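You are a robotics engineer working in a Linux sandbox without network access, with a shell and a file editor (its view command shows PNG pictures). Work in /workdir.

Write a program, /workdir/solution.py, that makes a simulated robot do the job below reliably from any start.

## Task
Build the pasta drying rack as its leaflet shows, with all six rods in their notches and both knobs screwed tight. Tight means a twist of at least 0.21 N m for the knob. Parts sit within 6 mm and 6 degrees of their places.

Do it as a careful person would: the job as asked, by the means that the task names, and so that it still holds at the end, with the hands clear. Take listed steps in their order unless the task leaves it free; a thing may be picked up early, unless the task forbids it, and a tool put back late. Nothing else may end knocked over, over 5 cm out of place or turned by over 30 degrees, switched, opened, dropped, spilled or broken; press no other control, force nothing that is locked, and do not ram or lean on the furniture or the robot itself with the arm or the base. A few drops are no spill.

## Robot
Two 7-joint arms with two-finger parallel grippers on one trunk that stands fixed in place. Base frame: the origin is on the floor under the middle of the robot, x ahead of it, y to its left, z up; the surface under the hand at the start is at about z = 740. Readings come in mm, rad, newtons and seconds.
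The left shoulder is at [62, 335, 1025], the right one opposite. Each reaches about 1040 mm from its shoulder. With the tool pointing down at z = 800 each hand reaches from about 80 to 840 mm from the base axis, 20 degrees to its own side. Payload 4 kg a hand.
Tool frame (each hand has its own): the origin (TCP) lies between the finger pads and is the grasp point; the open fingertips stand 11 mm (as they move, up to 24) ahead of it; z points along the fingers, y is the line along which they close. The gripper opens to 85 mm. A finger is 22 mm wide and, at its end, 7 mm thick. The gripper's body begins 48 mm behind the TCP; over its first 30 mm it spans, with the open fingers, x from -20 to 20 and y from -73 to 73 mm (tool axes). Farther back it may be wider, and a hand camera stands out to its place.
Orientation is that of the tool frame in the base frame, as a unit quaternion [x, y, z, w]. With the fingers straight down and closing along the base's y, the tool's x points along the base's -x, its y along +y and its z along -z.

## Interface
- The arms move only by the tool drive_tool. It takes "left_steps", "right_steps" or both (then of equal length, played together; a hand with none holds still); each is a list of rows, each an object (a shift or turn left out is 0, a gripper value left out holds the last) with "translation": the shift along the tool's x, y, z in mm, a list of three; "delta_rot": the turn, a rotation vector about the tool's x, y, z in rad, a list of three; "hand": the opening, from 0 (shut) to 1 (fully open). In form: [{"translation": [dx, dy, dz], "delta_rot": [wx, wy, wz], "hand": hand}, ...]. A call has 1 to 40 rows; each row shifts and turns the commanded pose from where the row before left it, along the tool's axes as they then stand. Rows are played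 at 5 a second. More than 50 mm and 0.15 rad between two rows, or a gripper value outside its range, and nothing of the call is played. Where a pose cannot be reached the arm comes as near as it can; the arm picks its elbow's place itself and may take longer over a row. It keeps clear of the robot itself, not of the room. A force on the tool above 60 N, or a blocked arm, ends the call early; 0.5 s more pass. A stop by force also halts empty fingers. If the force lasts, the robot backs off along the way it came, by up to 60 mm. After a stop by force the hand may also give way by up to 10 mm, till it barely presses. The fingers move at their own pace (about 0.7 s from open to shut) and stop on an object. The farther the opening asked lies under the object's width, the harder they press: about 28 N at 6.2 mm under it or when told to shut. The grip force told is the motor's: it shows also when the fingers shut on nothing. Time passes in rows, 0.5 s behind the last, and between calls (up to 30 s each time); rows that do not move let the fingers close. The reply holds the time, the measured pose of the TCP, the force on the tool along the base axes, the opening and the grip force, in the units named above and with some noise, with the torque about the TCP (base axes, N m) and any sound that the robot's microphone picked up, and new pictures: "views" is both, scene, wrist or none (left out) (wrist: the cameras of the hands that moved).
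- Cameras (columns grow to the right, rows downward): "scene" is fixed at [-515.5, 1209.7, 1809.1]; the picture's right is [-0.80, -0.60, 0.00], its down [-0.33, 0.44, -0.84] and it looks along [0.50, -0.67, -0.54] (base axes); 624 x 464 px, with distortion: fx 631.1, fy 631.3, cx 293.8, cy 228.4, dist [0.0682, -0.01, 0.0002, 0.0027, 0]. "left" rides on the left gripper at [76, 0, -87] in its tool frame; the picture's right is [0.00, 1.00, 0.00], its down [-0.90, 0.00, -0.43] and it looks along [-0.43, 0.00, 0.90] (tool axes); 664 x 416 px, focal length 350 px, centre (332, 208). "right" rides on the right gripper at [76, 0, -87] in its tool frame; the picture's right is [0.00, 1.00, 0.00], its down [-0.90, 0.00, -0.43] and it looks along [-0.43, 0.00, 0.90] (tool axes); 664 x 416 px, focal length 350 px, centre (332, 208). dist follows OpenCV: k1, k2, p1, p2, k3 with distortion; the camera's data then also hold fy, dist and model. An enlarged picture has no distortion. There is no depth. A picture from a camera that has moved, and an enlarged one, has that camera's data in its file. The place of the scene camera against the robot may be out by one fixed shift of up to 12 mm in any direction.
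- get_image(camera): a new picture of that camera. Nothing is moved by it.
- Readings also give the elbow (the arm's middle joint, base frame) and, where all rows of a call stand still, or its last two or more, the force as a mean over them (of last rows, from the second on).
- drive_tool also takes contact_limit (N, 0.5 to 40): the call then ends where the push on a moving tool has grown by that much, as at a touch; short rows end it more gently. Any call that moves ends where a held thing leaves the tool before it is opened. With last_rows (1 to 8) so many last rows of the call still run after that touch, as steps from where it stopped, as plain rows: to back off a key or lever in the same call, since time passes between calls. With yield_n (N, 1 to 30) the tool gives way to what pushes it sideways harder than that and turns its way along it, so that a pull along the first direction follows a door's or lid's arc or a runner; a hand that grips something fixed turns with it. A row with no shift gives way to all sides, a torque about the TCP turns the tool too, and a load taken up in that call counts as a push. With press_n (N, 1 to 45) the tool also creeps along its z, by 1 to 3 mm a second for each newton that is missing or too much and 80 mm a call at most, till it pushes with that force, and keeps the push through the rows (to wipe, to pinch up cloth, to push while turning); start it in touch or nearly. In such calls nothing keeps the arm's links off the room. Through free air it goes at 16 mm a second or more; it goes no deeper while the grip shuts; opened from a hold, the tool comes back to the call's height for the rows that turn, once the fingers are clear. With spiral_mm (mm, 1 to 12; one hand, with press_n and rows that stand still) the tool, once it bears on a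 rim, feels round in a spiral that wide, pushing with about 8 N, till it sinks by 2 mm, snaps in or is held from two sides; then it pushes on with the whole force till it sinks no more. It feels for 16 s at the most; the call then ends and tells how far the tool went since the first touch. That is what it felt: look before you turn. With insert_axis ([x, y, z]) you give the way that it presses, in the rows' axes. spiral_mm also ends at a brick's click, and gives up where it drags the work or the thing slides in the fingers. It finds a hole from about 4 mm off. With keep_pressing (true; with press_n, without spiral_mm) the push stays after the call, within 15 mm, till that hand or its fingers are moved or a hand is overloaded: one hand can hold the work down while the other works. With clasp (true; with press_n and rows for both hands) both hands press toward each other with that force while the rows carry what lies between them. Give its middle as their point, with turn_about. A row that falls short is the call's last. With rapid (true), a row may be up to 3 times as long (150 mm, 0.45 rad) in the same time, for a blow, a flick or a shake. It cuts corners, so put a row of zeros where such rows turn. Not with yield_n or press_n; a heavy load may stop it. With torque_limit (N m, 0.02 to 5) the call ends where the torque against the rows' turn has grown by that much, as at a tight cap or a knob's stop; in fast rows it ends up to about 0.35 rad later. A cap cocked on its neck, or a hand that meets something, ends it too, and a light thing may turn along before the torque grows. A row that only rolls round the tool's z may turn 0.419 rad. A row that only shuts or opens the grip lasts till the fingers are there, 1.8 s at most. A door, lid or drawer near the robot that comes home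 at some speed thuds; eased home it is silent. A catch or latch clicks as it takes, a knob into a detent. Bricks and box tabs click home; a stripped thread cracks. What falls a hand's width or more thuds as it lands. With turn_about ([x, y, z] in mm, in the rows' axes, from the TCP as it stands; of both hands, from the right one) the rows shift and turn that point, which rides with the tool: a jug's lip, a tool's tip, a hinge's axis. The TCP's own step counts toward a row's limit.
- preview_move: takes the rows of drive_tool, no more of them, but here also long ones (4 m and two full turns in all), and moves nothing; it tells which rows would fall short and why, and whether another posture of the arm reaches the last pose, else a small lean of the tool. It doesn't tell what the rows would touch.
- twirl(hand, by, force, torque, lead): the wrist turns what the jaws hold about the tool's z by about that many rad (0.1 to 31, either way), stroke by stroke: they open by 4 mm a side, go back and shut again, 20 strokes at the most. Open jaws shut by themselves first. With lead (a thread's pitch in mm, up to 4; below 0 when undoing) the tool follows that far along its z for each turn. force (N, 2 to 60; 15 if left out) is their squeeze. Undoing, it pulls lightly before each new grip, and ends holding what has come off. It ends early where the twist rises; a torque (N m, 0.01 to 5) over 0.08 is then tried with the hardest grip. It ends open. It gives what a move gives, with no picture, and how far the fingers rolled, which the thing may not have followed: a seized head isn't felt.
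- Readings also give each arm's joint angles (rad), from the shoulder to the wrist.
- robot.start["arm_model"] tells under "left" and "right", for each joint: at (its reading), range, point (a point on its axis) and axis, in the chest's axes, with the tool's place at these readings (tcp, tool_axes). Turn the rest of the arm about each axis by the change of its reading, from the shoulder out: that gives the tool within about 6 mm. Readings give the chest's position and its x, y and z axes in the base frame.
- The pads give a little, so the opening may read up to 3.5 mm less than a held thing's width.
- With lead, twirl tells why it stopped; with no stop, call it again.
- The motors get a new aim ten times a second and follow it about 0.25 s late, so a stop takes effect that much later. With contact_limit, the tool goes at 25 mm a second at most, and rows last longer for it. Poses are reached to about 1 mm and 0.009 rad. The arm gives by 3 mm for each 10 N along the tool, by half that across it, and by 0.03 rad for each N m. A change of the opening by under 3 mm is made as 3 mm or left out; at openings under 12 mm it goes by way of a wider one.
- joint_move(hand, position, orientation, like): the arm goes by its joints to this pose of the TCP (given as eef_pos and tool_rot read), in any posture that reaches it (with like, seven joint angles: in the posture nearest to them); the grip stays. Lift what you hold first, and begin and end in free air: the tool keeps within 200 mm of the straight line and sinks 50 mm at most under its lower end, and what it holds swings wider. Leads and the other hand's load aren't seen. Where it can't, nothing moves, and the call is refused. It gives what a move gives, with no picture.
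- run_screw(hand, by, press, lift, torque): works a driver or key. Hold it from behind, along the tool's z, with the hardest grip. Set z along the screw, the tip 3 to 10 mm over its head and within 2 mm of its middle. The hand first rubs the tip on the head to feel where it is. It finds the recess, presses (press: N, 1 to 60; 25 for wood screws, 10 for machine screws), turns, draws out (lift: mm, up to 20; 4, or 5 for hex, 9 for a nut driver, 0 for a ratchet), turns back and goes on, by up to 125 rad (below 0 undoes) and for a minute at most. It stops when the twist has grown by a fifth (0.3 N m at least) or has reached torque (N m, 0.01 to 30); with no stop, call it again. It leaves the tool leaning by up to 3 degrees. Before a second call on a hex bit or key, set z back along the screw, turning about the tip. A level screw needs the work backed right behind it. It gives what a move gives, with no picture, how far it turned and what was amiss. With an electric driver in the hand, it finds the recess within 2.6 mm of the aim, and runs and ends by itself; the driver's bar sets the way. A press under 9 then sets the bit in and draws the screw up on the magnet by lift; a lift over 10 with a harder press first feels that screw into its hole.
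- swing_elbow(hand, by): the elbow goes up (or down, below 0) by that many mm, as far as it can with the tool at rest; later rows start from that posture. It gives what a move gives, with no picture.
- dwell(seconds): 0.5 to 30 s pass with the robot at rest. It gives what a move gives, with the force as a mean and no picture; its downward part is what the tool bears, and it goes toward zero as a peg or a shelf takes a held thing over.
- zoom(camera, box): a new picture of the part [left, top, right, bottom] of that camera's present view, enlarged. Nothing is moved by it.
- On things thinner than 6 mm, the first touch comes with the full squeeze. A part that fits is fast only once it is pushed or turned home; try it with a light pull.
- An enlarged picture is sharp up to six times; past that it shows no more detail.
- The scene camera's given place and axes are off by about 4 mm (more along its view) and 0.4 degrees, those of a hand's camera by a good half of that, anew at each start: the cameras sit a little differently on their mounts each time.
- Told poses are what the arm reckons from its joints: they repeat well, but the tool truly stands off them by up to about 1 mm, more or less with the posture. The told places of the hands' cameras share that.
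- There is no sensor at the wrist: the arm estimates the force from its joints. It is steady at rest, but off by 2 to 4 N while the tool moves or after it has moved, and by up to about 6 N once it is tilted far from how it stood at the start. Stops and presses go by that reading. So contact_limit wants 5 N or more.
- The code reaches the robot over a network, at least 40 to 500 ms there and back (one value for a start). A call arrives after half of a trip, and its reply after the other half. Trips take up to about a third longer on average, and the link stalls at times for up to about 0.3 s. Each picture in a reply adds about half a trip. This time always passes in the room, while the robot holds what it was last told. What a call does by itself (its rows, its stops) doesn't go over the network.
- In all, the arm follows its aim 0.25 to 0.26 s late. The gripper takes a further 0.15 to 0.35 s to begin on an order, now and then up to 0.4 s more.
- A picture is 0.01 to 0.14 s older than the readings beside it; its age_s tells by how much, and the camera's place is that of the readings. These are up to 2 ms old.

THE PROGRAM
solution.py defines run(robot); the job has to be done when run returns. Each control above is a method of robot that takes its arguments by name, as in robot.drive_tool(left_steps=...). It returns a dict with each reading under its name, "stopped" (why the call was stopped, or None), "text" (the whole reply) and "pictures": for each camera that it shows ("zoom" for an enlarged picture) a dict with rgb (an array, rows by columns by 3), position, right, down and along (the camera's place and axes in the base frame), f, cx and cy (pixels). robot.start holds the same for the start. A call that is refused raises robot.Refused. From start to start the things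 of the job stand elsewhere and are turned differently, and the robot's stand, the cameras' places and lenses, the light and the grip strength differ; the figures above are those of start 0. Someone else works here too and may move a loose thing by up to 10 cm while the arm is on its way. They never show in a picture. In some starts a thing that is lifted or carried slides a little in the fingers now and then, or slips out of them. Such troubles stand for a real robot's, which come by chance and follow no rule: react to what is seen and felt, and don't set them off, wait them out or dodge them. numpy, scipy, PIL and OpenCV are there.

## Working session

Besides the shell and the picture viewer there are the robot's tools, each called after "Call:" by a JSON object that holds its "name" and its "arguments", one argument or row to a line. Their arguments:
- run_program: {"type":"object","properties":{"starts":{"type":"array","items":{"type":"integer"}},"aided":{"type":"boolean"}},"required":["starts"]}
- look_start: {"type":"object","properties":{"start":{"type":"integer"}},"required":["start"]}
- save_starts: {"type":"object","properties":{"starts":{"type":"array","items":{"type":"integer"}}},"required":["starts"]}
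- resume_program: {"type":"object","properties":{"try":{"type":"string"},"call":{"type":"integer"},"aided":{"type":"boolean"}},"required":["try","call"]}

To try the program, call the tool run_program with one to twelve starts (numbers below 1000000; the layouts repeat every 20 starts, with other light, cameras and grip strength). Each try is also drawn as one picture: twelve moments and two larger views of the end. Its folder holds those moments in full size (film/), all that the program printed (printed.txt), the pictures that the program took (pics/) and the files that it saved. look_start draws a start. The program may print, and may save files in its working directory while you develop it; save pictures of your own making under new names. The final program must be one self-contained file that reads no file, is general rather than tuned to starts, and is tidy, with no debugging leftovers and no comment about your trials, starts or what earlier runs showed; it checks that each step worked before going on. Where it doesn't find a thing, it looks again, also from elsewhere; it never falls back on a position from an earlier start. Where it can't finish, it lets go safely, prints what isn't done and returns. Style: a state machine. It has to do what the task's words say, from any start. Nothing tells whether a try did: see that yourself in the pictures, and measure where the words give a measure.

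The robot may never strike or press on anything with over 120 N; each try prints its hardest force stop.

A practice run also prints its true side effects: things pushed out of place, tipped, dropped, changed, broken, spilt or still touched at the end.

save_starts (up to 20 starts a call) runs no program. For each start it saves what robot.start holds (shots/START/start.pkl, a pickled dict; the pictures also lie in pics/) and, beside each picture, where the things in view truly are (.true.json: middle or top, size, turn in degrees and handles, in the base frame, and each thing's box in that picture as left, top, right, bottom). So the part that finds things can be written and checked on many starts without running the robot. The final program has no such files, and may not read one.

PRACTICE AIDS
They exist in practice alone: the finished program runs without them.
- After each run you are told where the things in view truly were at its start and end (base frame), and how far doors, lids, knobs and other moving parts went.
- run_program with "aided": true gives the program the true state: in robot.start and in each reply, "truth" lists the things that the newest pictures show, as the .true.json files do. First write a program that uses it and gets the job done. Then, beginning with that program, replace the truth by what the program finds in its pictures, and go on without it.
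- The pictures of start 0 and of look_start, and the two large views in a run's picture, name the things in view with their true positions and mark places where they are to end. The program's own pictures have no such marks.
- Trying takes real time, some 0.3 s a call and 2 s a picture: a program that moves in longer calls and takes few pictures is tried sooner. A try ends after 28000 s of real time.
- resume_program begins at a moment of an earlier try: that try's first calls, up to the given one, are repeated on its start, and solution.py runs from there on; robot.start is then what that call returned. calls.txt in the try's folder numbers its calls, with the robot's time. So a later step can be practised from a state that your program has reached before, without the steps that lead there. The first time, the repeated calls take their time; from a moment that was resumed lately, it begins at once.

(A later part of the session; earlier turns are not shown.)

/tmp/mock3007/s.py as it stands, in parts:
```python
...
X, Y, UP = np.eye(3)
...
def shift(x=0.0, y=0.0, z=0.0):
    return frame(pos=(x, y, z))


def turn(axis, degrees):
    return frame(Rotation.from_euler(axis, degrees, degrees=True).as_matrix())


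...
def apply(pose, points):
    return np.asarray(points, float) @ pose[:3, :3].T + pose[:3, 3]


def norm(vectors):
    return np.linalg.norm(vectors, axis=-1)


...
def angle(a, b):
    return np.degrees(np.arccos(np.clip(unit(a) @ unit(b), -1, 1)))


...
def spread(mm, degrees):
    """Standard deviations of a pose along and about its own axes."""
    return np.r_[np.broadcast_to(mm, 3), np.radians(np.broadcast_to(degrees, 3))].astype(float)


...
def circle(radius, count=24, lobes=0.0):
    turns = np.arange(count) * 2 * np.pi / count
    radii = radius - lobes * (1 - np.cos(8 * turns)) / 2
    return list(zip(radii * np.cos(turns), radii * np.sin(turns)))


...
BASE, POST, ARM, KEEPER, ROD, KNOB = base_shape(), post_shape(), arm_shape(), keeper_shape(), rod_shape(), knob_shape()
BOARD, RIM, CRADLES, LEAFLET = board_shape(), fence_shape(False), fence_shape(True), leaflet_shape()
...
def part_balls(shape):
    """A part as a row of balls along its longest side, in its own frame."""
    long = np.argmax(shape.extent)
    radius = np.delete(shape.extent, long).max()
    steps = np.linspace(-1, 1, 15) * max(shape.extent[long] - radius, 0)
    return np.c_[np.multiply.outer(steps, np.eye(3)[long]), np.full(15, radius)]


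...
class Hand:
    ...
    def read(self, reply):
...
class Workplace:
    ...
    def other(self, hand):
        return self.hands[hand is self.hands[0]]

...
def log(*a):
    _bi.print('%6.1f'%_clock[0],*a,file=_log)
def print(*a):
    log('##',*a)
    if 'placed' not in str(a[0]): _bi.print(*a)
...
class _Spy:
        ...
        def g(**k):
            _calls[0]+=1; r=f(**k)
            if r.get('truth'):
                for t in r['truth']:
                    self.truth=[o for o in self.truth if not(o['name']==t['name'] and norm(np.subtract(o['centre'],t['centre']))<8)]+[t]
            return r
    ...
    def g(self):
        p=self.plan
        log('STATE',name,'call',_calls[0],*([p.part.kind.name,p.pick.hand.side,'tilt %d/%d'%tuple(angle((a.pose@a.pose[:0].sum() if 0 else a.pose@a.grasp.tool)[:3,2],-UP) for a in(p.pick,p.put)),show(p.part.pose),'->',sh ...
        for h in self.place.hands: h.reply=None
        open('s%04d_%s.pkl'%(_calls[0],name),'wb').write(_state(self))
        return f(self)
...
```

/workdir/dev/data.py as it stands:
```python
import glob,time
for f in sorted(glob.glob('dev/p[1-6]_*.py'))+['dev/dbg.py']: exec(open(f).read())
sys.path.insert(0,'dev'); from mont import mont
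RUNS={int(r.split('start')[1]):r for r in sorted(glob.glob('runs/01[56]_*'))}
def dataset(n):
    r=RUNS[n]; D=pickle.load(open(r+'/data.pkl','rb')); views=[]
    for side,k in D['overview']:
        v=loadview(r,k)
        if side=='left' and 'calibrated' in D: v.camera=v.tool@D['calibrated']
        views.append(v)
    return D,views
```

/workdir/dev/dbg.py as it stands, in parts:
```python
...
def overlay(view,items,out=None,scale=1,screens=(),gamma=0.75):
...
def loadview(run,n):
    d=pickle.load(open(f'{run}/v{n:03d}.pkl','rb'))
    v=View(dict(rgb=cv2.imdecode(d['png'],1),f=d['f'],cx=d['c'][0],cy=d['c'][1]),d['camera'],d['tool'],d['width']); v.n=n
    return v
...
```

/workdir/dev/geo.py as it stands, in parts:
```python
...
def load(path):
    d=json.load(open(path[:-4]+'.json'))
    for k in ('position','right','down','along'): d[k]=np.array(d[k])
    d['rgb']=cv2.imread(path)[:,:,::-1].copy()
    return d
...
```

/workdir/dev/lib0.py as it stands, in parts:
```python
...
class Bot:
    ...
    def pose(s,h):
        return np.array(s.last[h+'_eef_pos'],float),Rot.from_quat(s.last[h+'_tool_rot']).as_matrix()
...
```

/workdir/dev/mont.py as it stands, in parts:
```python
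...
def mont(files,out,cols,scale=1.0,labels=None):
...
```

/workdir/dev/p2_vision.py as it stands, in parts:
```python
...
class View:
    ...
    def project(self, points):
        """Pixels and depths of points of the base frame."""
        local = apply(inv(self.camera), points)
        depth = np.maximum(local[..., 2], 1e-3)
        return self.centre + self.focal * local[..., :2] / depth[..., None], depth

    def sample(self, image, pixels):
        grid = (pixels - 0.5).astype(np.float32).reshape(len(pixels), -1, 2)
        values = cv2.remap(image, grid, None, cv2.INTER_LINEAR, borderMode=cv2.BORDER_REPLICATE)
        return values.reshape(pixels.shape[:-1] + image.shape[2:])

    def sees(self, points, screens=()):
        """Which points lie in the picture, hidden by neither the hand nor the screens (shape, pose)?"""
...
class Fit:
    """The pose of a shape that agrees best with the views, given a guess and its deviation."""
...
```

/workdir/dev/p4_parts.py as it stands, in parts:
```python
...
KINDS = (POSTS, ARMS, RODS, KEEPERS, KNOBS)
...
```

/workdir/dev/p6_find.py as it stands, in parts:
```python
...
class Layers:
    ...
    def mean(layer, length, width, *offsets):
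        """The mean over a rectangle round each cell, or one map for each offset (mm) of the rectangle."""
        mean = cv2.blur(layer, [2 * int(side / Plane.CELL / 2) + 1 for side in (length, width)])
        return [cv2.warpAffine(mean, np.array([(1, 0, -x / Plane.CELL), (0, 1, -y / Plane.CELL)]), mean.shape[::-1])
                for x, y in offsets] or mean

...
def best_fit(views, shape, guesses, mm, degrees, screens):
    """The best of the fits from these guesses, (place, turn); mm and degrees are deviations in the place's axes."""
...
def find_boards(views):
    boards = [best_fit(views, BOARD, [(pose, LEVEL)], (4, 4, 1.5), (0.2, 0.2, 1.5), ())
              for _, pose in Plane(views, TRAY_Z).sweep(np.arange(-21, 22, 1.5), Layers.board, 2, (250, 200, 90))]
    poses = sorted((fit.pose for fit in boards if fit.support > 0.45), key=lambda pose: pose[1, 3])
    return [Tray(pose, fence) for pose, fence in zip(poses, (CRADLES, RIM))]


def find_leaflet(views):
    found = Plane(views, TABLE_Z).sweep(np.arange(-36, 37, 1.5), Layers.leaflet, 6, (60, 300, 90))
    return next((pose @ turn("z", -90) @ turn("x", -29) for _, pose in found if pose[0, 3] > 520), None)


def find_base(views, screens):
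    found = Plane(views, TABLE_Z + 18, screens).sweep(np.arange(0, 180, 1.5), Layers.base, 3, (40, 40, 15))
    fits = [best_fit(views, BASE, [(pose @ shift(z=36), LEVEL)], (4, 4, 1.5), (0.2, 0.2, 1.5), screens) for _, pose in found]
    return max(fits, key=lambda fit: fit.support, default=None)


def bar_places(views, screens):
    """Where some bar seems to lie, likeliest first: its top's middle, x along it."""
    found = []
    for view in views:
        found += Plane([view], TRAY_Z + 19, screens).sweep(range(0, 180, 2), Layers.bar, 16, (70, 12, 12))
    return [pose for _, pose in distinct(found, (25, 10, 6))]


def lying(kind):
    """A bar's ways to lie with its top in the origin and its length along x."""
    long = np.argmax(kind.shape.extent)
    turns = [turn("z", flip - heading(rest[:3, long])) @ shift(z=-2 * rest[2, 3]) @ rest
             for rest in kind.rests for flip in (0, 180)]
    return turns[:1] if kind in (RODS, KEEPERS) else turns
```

View /workdir/dev/m1.png

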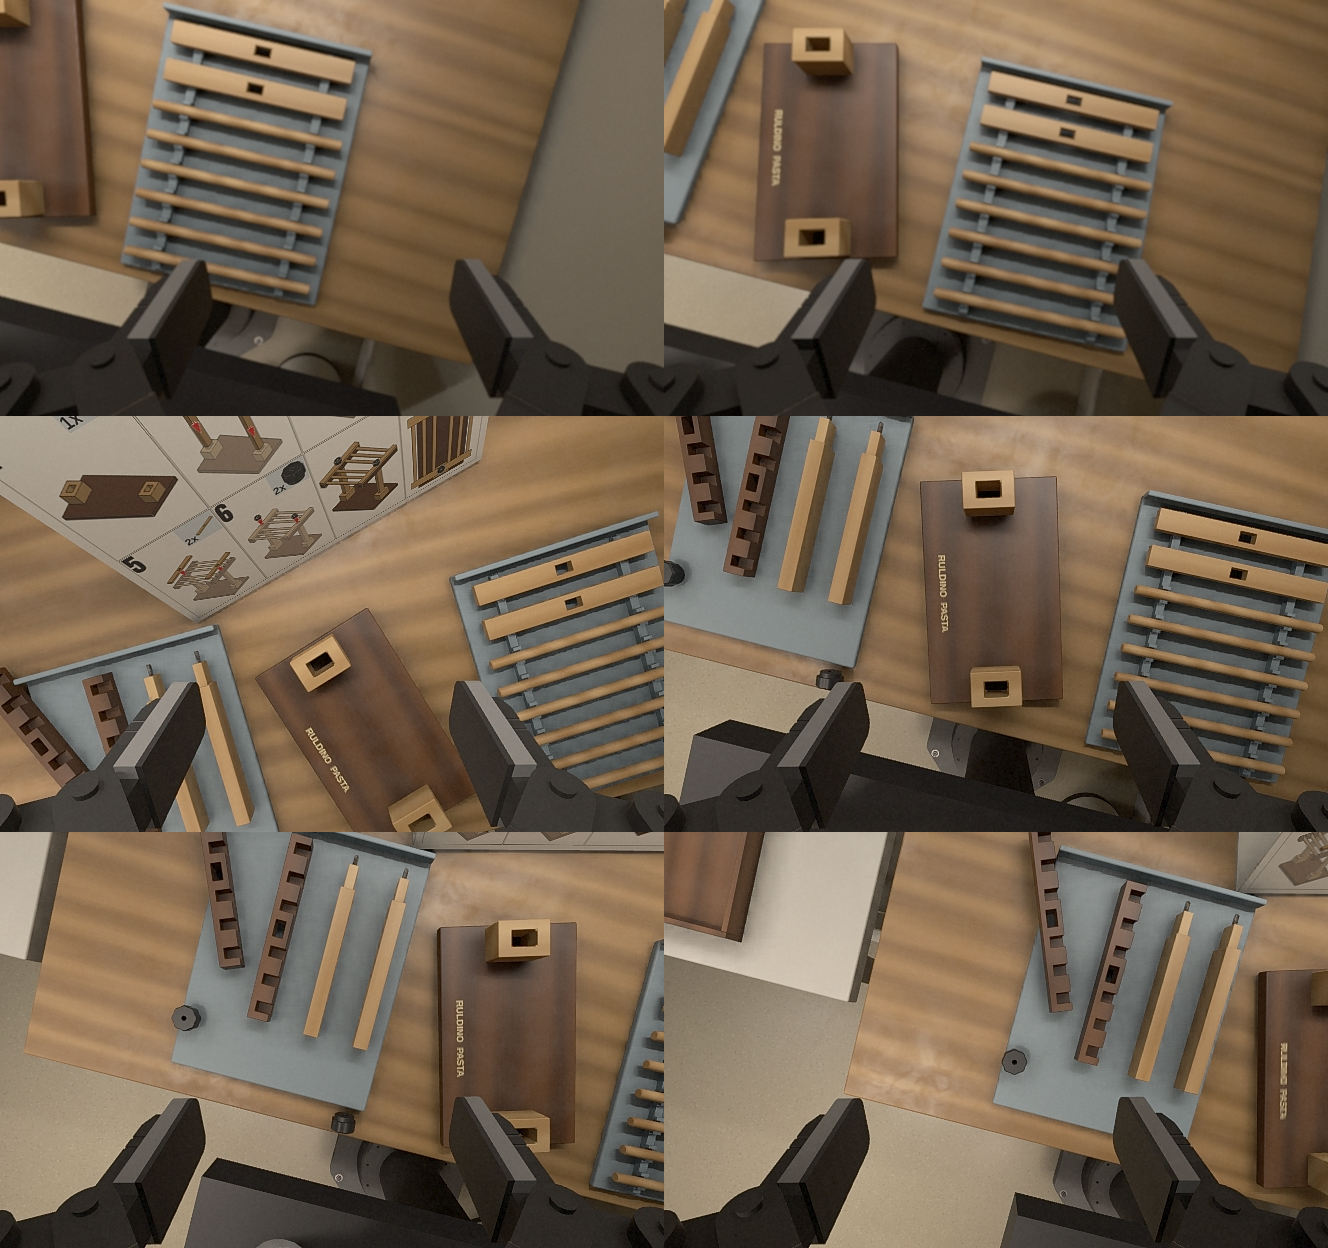

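```bash
cd /workdir; export OMP_NUM_THREADS=1; cat > dev/t11.py <<'E'
exec(open('dev/data.py').read())
def near(D,p):
    t=min([t for t in D['truth'] if t['name'] in('post','rod','notched arm','keeper strip')],key=lambda t:norm(p[:2,3]-t['centre'][:2]))
    return t['name'][:4],norm(p[:2,3]-t['centre'][:2])
for n in (list(map(int,sys.argv[1:])) or RUNS):
    D,V=dataset(n); t0=time.time()
    B=find_boards(V); L=find_leaflet(V); f=find_base(V,[(LEAFLET,L)])
    scr=[(LEAFLET,L),(BASE,f.pose)]; t1=time.time()
    P=bar_places(V,scr); print(n,len(P),'%.1f %.1f'%(t1-t0,time.time()-t1))
    for p in P[:24]:
        t1=time.time()
        fits=[best_fit(V,k.shape,[(p,r) for r in lying(k)],(7,4,5),(6,1.5,1.5),scr) for k in KINDS[:4]]
        print('  %s %3.0f'%near(D,p),' '.join('%s %.2f/%4d(%2.0f)'%(f.shape.name[:4],f.support,f.length,near(D,f.pose)[1]) for f in fits),'%.1fs'%(time.time()-t1))
E
python3 dev/t11.py 25
```

```text
25 57 8.2 21.3
  keep   4 post 0.36/3251( 5) arm 0.55/3413( 2) rod 0.36/2039(19) keep 0.58/3232( 2) 0.9s
  post   4 post 0.76/3581( 2) arm 0.45/3925( 5) rod 0.45/2275( 7) keep 0.36/3768( 3) 1.0s
  keep   4 post 0.36/3177( 4) arm 0.49/3478( 3) rod 0.42/1993(10) keep 0.55/3277( 2) 0.9s
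  post   4 post 0.85/2648( 2) arm 0.42/2820( 4) rod 0.42/1685( 7) keep 0.40/2704( 7) 0.8s
  post  16 post 0.61/3555( 7) arm 0.45/3926( 5) rod 0.45/2050(19) keep 0.37/3724( 5) 0.9s
  rod   6 post 0.41/3244(22) arm 0.39/3581( 8) rod 0.48/2060( 2) keep 0.45/3336(19) 0.9s
  notc   9 post 0.60/2553( 2) arm 0.85/3734( 2) rod 0.57/1606(13) keep 0.61/2574( 2) 0.7s
  rod   5 post 0.40/2998( 9) arm 0.44/3579(18) rod 0.47/2034( 2) keep 0.37/3252(19) 0.9s
  post  94 post 0.33/3208(91) arm 0.27/4862(96) rod 0.40/1763(104) keep 0.21/2501(95) 1.0s
  post  12 post 0.66/2649(10) arm 0.39/3128( 4) rod 0.45/1846( 8) keep 0.41/2797( 2) 0.9s
  rod   4 post 0.39/2949(11) arm 0.41/3702(11) rod 0.44/1799( 3) keep 0.38/3028( 8) 0.8s
  rod  18 post 0.44/2209(22) arm 0.42/2657(18) rod 0.42/1496( 4) keep 0.38/2421(23) 0.7s
  rod  12 post 0.48/1693(22) arm 0.57/1663(13) rod 0.70/1023(14) keep 0.55/1634(13) 0.6s
  post  14 post 0.55/3552(15) arm 0.41/4188(23) rod 0.44/2453( 9) keep 0.34/3977( 9) 1.0s
  rod   5 post 0.36/3078( 7) arm 0.39/3559(16) rod 0.49/1994( 3) keep 0.39/3243( 9) 0.8s
  rod 192 post 0.27/3048(192) arm 0.23/3364(188) rod 0.34/2263(195) keep 0.22/3118(188) 0.9s
  notc 208 post 0.41/2051(207) arm 0.54/2077(204) rod 0.45/1306(199) keep 0.48/2118(205) 0.6s
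  post 108 post 0.42/ 828(115) arm 0.49/1119(112) rod 0.51/1351(110) keep 0.35/3290(108) 0.9s
  post 141 post 0.33/2832(141) arm 0.26/3325(136) rod 0.33/1345(150) keep 0.17/2300(141) 0.9s
  notc  20 post 0.39/2687( 4) arm 0.43/3746( 6) rod 0.52/1602(16) keep 0.43/2589( 7) 0.7s
  notc  19 post 0.35/1970(11) arm 0.44/2977( 9) rod 0.40/1242(17) keep 0.32/2203(12) 0.6s
  keep  13 post 0.36/3241( 5) arm 0.49/3426( 5) rod 0.53/2004(23) keep 0.58/3234( 2) 0.9s
  notc 216 post 0.34/2048(213) arm 0.36/2055(212) rod 0.40/1256(226) keep 0.34/2168(214) 0.6s
  rod  60 post 0.37/3256(53) arm 0.34/3291(50) rod 0.34/2064(58) keep 0.30/3227(67) 0.9s
```

```bash
cd /workdir; export OMP_NUM_THREADS=1; cat > /tmp/a.py <<'E'
exec(open('dev/data.py').read())
ims=[]
for n in RUNS:
    D=pickle.load(open(RUNS[n]+'/data.pkl','rb'))
    for t,ns in D['knobs']:
        if t['tilt']>3:
            print(n,np.round(t['centre']),round(t['yaw']),t['tilt'],ns)
            for k in ns:
                v=loadview(RUNS[n],k); ims.append(overlay(v,[],scale=0.33))
mont(ims,'dev/m1.png',6,1)
E
python3 /tmp/a.py
```

```text
20 [245. 215. 752.] 122 10 [14, 15, 16]
21 [243. 527. 755.] -12 36 [11, 12, 13]
23 [520. 602. 755.] 172 90 [14, 15, 16]
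24 [235. 311. 755.] -170 90 [14, 15, 16]
25 [285. 299. 755.] -84 90 [11, 12, 13]
26 [305. 606. 755.] 8 90 [11, 12, 13]
27 [287. 303. 755.] -180 90 [11, 12, 13]
29 [296. 251. 755.] 3 90 [14, 15, 16]
30 [292. 317. 755.] -170 90 [14, 15, 16]
31 [231. 520. 755.] 80 90 [11, 12, 13]
32 [228. 422. 755.] 103 90 [11, 12, 13]
```

View /workdir/dev/m1.png

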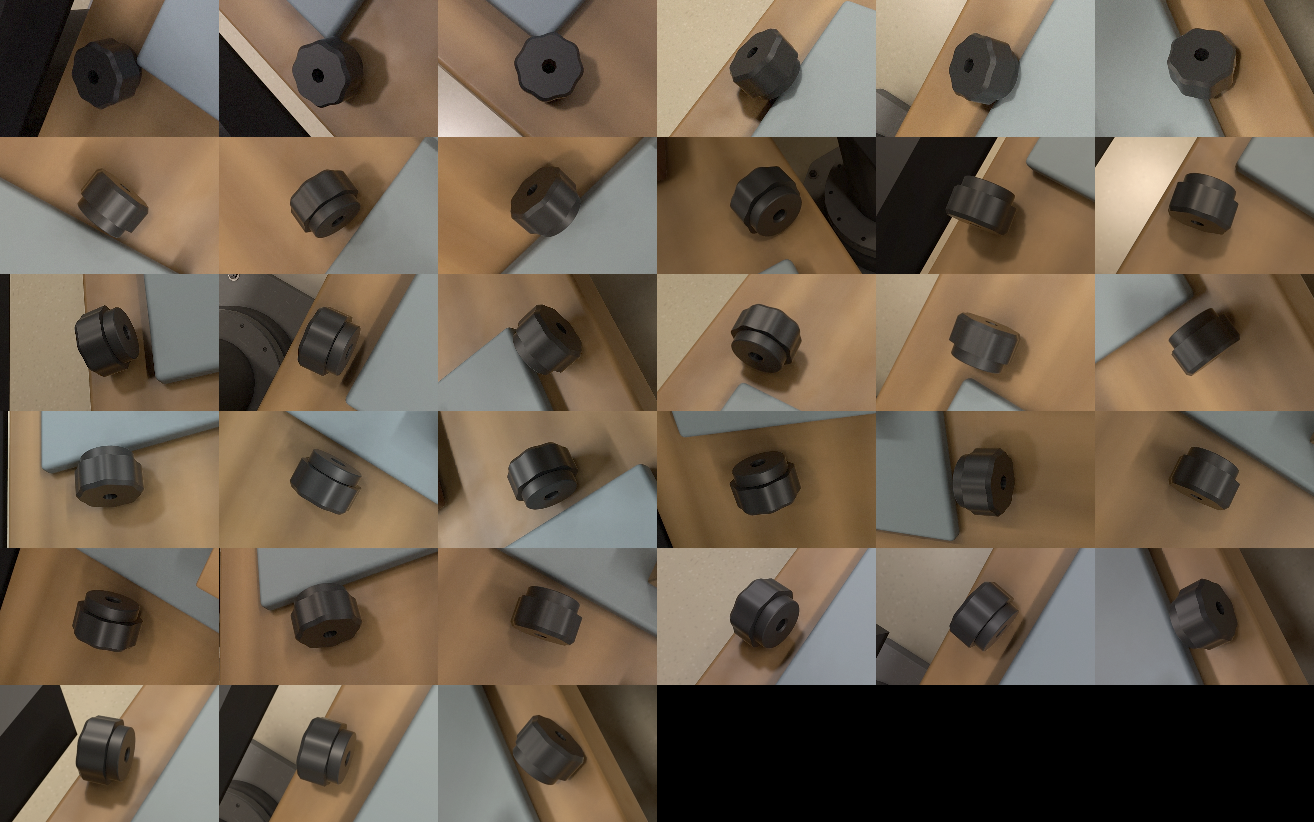

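```bash
cd /workdir; export OMP_NUM_THREADS=1; cat > dev/t12.py <<'E'
exec(open('dev/data.py').read())
def dark_ball(views, middle, reach=16):
    steps = np.arange(-reach, reach + 1, 1.5)
    points = middle + np.stack(np.meshgrid(steps, steps, steps), -1).reshape(-1, len(steps), 3)
    score = 0
    for view in views:
        pixels, depth = view.project(points)
        scale = view.focal / depth.mean()
        light = np.log(view.smooth[..., 0])
        inside = view.sample(cv2.blur(light, (int(20 * scale),) * 2), pixels)
        light = cv2.blur(light, (int(5 * scale),) * 2)
        score += np.mean([np.tanh(1.5*(view.sample(light, pixels + scale * np.array(step)) - inside)) for step in circle(20.5, 16)], 0)
    return points.reshape(-1, 3)[np.argmax(score)]
rng=np.random.default_rng(1); ims=[]
for n in RUNS:
    D=pickle.load(open(RUNS[n]+'/data.pkl','rb'))
    for t,ns in D['knobs']:
        V=[loadview(RUNS[n],k) for k in ns]; t0=time.time()
        c=dark_ball(V,np.array(t['centre'])+rng.uniform(-8,8,3))
        turns=[turn('z',yaw)@turn('y',tilt)@turn('z',ph) for tilt in range(0,181,30) for yaw in np.arange(0,360,360/max(1,round(12*np.sin(np.radians(tilt))))) for ph in (0,22.5)]
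        F=sorted([Fit(V,KNOB,shift(*c)@r,spread(1.8,(9,9,7))) for r in turns],key=lambda f:-f.support)
        f=F[0]; other=next(g for g in F if angle(g.pose[:3,2],f.pose[:3,2])>20)
        print(n,t['tilt'],'ball',c-t['centre'],'fit',f.pose[:3,3]-t['centre'],'tilt %.0f sup %.2f'%(angle(f.pose[:3,2],UP),f.support),'agree',sum(angle(g.pose[:3,2],f.pose[:3,2])<5 for g in F),'other %.2f %.0f'%(other.support,angle(other.pose[:3,2],f.pose[:3,2])),'%.1fs'%(time.time()-t0),flush=True)
        if t['tilt']>3: ims+=[overlay(v,[(KNOB,f.pose)],scale=0.6)[25:-25,90:-90] for v in V]
mont(ims,'dev/m1.png',6,1)
E
python3 dev/t12.py
```

```text
20 0 ball [ 3.69 -4.29 -9.69] fit [ 5.07 -5.08 -8.11] tilt 5 sup 0.45 agree 2 other 0.42 176 7.2s
20 10 ball [ 1.68 -2.51 -2.23] fit [ 0.49 -0.68 -0.3 ] tilt 9 sup 0.82 agree 6 other 0.53 170 7.0s
21 36 ball [ 1.24 -0.95 -3.21] fit [-0.1   0.31 -0.  ] tilt 35 sup 0.67 agree 4 other 0.47 175 7.1s
21 0 ball [-1.06 -2.94 -7.89] fit [ 0.1  -0.06 -0.67] tilt 1 sup 0.74 agree 1 other 0.45 177 8.0s
23 0 ball [ 0.78 -0.89 -7.15] fit [ 0.06  0.85 -0.63] tilt 1 sup 0.70 agree 4 other 0.49 174 7.3s
23 90 ball [-0.24  0.64 -5.55] fit [ 0.    1.85 -0.45] tilt 90 sup 0.75 agree 3 other 0.47 177 9.7s
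24 0 ball [ 1.76 -3.3  -8.99] fit [ 0.53 -0.9  -0.95] tilt 3 sup 0.64 agree 2 other 0.34 36 8.6s
24 90 ball [ 2.99 -2.74 -8.31] fit [-0.5  -2.74 -2.79] tilt 86 sup 0.43 agree 3 other 0.41 175 7.7s
25 90 ball [ 3.39 -1.9  -9.34] fit [ 0.4   0.35 -1.3 ] tilt 90 sup 0.76 agree 2 other 0.42 111 8.1s
25 0 ball [-1.57 -0.43 -6.98] fit [-0.57  1.15 -0.59] tilt 0 sup 0.79 agree 5 other 0.42 162 9.9s
26 90 ball [-0.74  0.35 -9.52] fit [-2.86 -1.22 -7.74] tilt 88 sup 0.45 agree 2 other 0.37 78 9.4s
26 0 ball [-1.07 -2.19 -6.32] fit [-0.89  0.35 -0.12] tilt 1 sup 0.65 agree 5 other 0.36 177 9.4s
27 90 ball [-0.87  0.96 -4.65] fit [ 0.26 -0.06  0.21] tilt 90 sup 0.80 agree 3 other 0.43 175 7.1s
27 0 ball [-0.5  -1.74 -5.86] fit [-0.49  0.36  0.01] tilt 1 sup 0.68 agree 8 other 0.41 169 7.8s
29 0 ball [ 0.49 -0.34 -7.56] fit [ 0.    0.2  -0.08] tilt 0 sup 0.79 agree 6 other 0.43 168 7.2s
29 90 ball [-2.35 -0.83 -5.95] fit [-0.15 -0.06 -0.22] tilt 89 sup 0.81 agree 2 other 0.47 178 6.9s
30 0 ball [  2.37  -1.89 -10.07] fit [ 5.16 -4.2  -7.96] tilt 5 sup 0.40 agree 2 other 0.37 33 7.0s
30 90 ball [-2.41  1.57 -5.16] fit [-0.58 -0.25 -0.11] tilt 89 sup 0.75 agree 4 other 0.44 177 6.8s
31 90 ball [ 0.06 -0.2  -8.82] fit [ 0.31  0.6  -0.33] tilt 89 sup 0.79 agree 4 other 0.42 79 7.4s
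31 0 ball [-1.22 -0.98 -4.45] fit [-0.48  0.35 -0.11] tilt 0 sup 0.80 agree 8 other 0.51 174 7.0s
32 90 ball [ -0.12  -1.39 -12.17] fit [-0.95 -0.39 -4.92] tilt 91 sup 0.41 agree 1 other 0.33 44 6.4s
32 0 ball [-1.98 -0.13 -7.49] fit [-0.01  0.11 -0.26] tilt 1 sup 0.72 agree 4 other 0.38 166 6.6s
```

View /workdir/dev/m1.png

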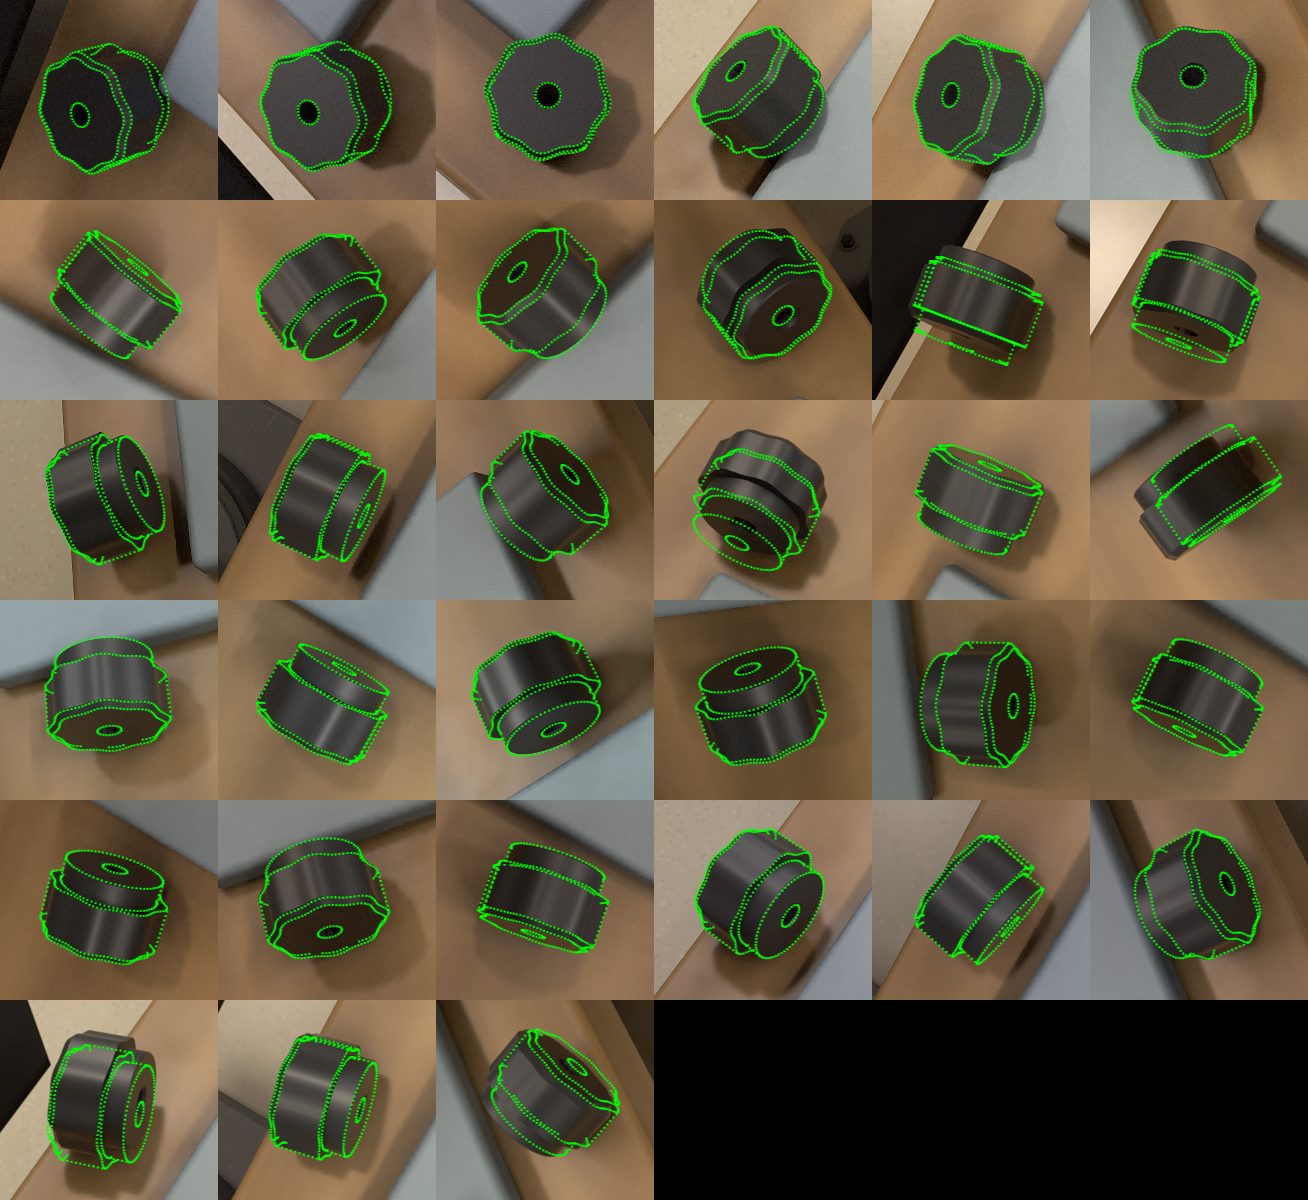

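```bash
cd /workdir; export OMP_NUM_THREADS=1; cat > dev/t13.py <<'E'
exec(open('dev/data.py').read())
def dark_ball(views, middle, reach=16,mode=0):
    steps = np.arange(-reach, reach + 1, 1.5)
    points = middle + np.stack(np.meshgrid(steps, steps, steps), -1).reshape(-1, len(steps), 3)
    score = 0
    for view in views:
        pixels, depth = view.project(points)
        scale = view.focal / depth.mean()
        light = np.log(cv2.resize(view.smooth[..., 0],None,fx=2/scale,fy=2/scale,interpolation=cv2.INTER_AREA))
        gx,gy=(cv2.Sobel(light,-1,*o)/8 for o in((1,0),(0,1)))
        for a in np.radians(np.arange(0,360,15)):
            d=np.array([np.cos(a),np.sin(a)])
            e=np.tanh(np.maximum(gx*d[0]+gy*d[1],0)*mode[0]).astype(np.float32)**2
            k=np.zeros((83,83),np.uint8); cv2.line(k,np.rint(41+2*mode[1]*d).astype(int),np.rint(41+2*mode[2]*d).astype(int),1)
            score+=view.sample(cv2.blur(cv2.dilate(e,k),(5,5)),pixels*2/scale)
    return points.reshape(-1, 3)[np.argmax(score)]
for mode in [(6,14,18),(10,14,18),(6,15,17.5),(4,13,18.5)]:
  rng=np.random.default_rng(1); E=[];t0=time.time()
  for n in RUNS:
    D=pickle.load(open(RUNS[n]+'/data.pkl','rb'))
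    for t,ns in D['knobs']:
        V=[loadview(RUNS[n],k) for k in ns]
        E.append(dark_ball(V,np.array(t['centre'])+rng.uniform(-8,8,3),mode=mode)-t['centre'])
  print(mode,np.mean(E,0),np.abs(E).max(0),norm(np.array(E)).round(0),time.time()-t0)
E
python3 dev/t13.py
```

```text
(6, 14, 18) [-0.21  0.11  0.76] [2.24 2.14 2.31] [2. 1. 1. 1. 1. 3. 2. 1. 1. 1. 3. 2. 2. 2. 2. 1. 2. 1. 0. 2. 0. 2.] 1.5522191524505615
(10, 14, 18) [-0.21  0.31  0.69] [2.24 2.14 2.31] [2. 1. 1. 1. 1. 3. 2. 3. 1. 1. 3. 2. 2. 2. 2. 1. 2. 1. 1. 2. 0. 2.] 1.5346949100494385
(6, 15, 17.5) [-0.15  0.18  0.42] [1.07 2.74 2.31] [2. 1. 2. 1. 1. 2. 2. 4. 1. 1. 2. 2. 1. 2. 2. 1. 2. 1. 0. 2. 0. 2.] 1.5307533740997314
(4, 13, 18.5) [-0.35  0.25  1.1 ] [2.24 2.14 2.68] [1. 2. 1. 1. 1. 3. 2. 2. 2. 2. 3. 3. 2. 2. 2. 1. 2. 2. 2. 2. 0. 2.] 1.5621082782745361/workdir/dev/t13.py:15: RuntimeWarning: overflow encountered in add
  score+=view.sample(cv2.blur(cv2.dilate(e,k),(5,5)),pixels*2/scale)
```

```bash
cd /workdir; export OMP_NUM_THREADS=1; cat > /tmp/a.py <<'E'
exec(open('dev/data.py').read())
def tones(v):
    c=np.log(v.smooth-12); w,l=c[...,0]-c[...,2],c[...,1]; top=slice(0,int(v.size[1]*0.6))
    return np.dstack([w-np.percentile(w[top],80),l-np.median(l[top])])
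for n in RUNS:
    D,V=dataset(n); out={}
    for t in D['truth']:
        c=shift(*t['centre'])@turn('z',t['yaw']); nm=t['name']
        if nm=='post': s,p=POST,c@turn('x',90)
        elif nm=='notched arm': s,p=ARM,c
        elif nm=='rod': s,p=ROD,c@turn('z',90)@turn('x',90)
        elif nm=='keeper strip': s,p=KEEPER,c
        elif nm=='knob': s,p=KNOB,c
        else: continue
        P=apply(p,part_balls(s)[:,:3])
        for v in V:
            k=v.sees(P)
            if k.sum()>5: out.setdefault(s.name,[]).append(np.median(v.sample(tones(v),v.project(P[k])[0][:,None]),0)[0])
    print(n,' | '.join('%s w %.2f..%.2f l %.2f..%.2f'%(k[:4],*np.percentile(out[k],[0,100],axis=0).T.ravel()) for k in sorted(out)))
E
python3 /tmp/a.py
```

```text
20 arm w -0.18..-0.11 l -0.57..-0.18 | keep w -0.14..0.07 l 0.09..0.36 | knob w -0.57..-0.50 l -1.12..0.15 | post w -0.03..0.16 l -0.58..0.31 | rod w -0.02..0.08 l -0.06..0.20
21 arm w -0.20..-0.15 l -0.53..-0.37 | keep w -0.10..0.04 l 0.08..0.39 | knob w -0.60..-0.55 l -0.93..-0.13 | post w -0.04..0.15 l -0.30..0.21 | rod w -0.07..0.05 l -0.40..0.12
23 arm w -0.18..0.12 l -0.58..-0.37 | keep w -0.13..0.06 l -0.00..0.44 | knob w -0.57..-0.48 l -1.41..-0.23 | post w -0.02..0.15 l -0.25..0.20 | rod w -0.12..0.08 l 0.01..0.44
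24 arm w -0.19..-0.11 l -0.47..-0.23 | keep w -0.10..0.05 l 0.02..0.46 | knob w -0.59..-0.49 l -0.97..-0.12 | post w -0.03..0.09 l -0.04..0.27 | rod w -0.08..0.07 l -0.09..0.44
22 arm w -0.23..-0.15 l -0.53..-0.09 | keep w -0.11..0.05 l 0.05..0.33 | knob w -0.60..-0.56 l -1.23..0.10 | post w -0.04..0.20 l -0.31..0.22 | rod w -0.05..0.08 l -0.00..0.29
25 arm w -0.27..-0.11 l -0.86..-0.41 | keep w -0.22..0.06 l 0.10..0.58 | knob w -0.61..-0.47 l -1.93..-0.32 | post w -0.04..0.07 l -0.24..0.27 | rod w -0.16..0.09 l -0.19..0.43
26 arm w -0.21..-0.14 l -0.77..-0.39 | keep w -0.16..0.04 l 0.04..0.43 | knob w -0.58..-0.47 l -1.34..-0.24 | post w -0.05..0.10 l -0.39..0.29 | rod w -0.10..0.09 l -0.04..0.37
27 arm w -0.19..-0.14 l -0.68..-0.39 | keep w -0.09..0.06 l 0.07..0.45 | knob w -0.63..-0.39 l -1.25..-0.28 | post w 0.00..0.13 l -0.42..0.26 | rod w -0.07..0.06 l -0.02..0.38
28 arm w -0.25..-0.16 l -0.84..-0.37 | keep w -0.17..0.05 l 0.02..0.43 | knob w -0.61..-0.55 l -0.84..-0.14 | post w -0.01..0.13 l -0.41..0.25 | rod w -0.13..0.04 l -0.10..0.41
29 arm w -0.19..0.02 l -1.07..-0.36 | keep w -0.12..0.06 l 0.10..0.51 | knob w -0.62..-0.51 l -1.02..-0.45 | post w -0.03..0.04 l 0.02..0.33 | rod w -0.09..0.05 l -0.35..0.10
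30 arm w -0.19..-0.14 l -0.62..-0.41 | keep w -0.13..0.05 l 0.03..0.56 | knob w -0.57..-0.44 l -1.05..-0.56 | post w -0.02..0.16 l -0.31..0.23 | rod w -0.05..0.07 l -0.01..0.41
31 arm w -0.19..-0.14 l -0.61..-0.39 | keep w -0.10..0.04 l 0.08..0.48 | knob w -0.68..-0.58 l -1.02..-0.48 | post w -0.04..0.12 l -0.31..0.28 | rod w -0.06..0.07 l -0.02..0.42
32 arm w -0.18..-0.09 l -0.58..-0.41 | keep w -0.14..0.07 l 0.16..0.51 | knob w -0.69..-0.55 l -1.15..-0.19 | post w -0.02..0.08 l -0.26..0.23 | rod w -0.08..0.09 l -0.10..0.39
33 arm w -0.24..-0.07 l -0.55..-0.16 | keep w -0.11..0.09 l -0.03..0.36 | knob w -0.65..-0.61 l -0.93..0.11 | post w -0.09..0.04 l -0.09..0.43 | rod w -0.05..0.08 l -0.25..0.33
34 arm w -0.25..-0.09 l -0.69..-0.37 | keep w -0.09..0.07 l 0.04..0.40 | knob w -0.63..-0.56 l -1.60..-0.32 | post w -0.04..0.10 l -0.09..0.25 | rod w -0.03..0.07 l -0.00..0.24
36 arm w -0.19..0.04 l -0.93..-0.26 | keep w -0.12..0.05 l 0.03..0.46 | knob w -0.67..-0.54 l -1.09..-0.54 | post w -0.01..0.17 l -0.45..0.23 | rod w -0.06..0.06 l -0.12..0.29
```

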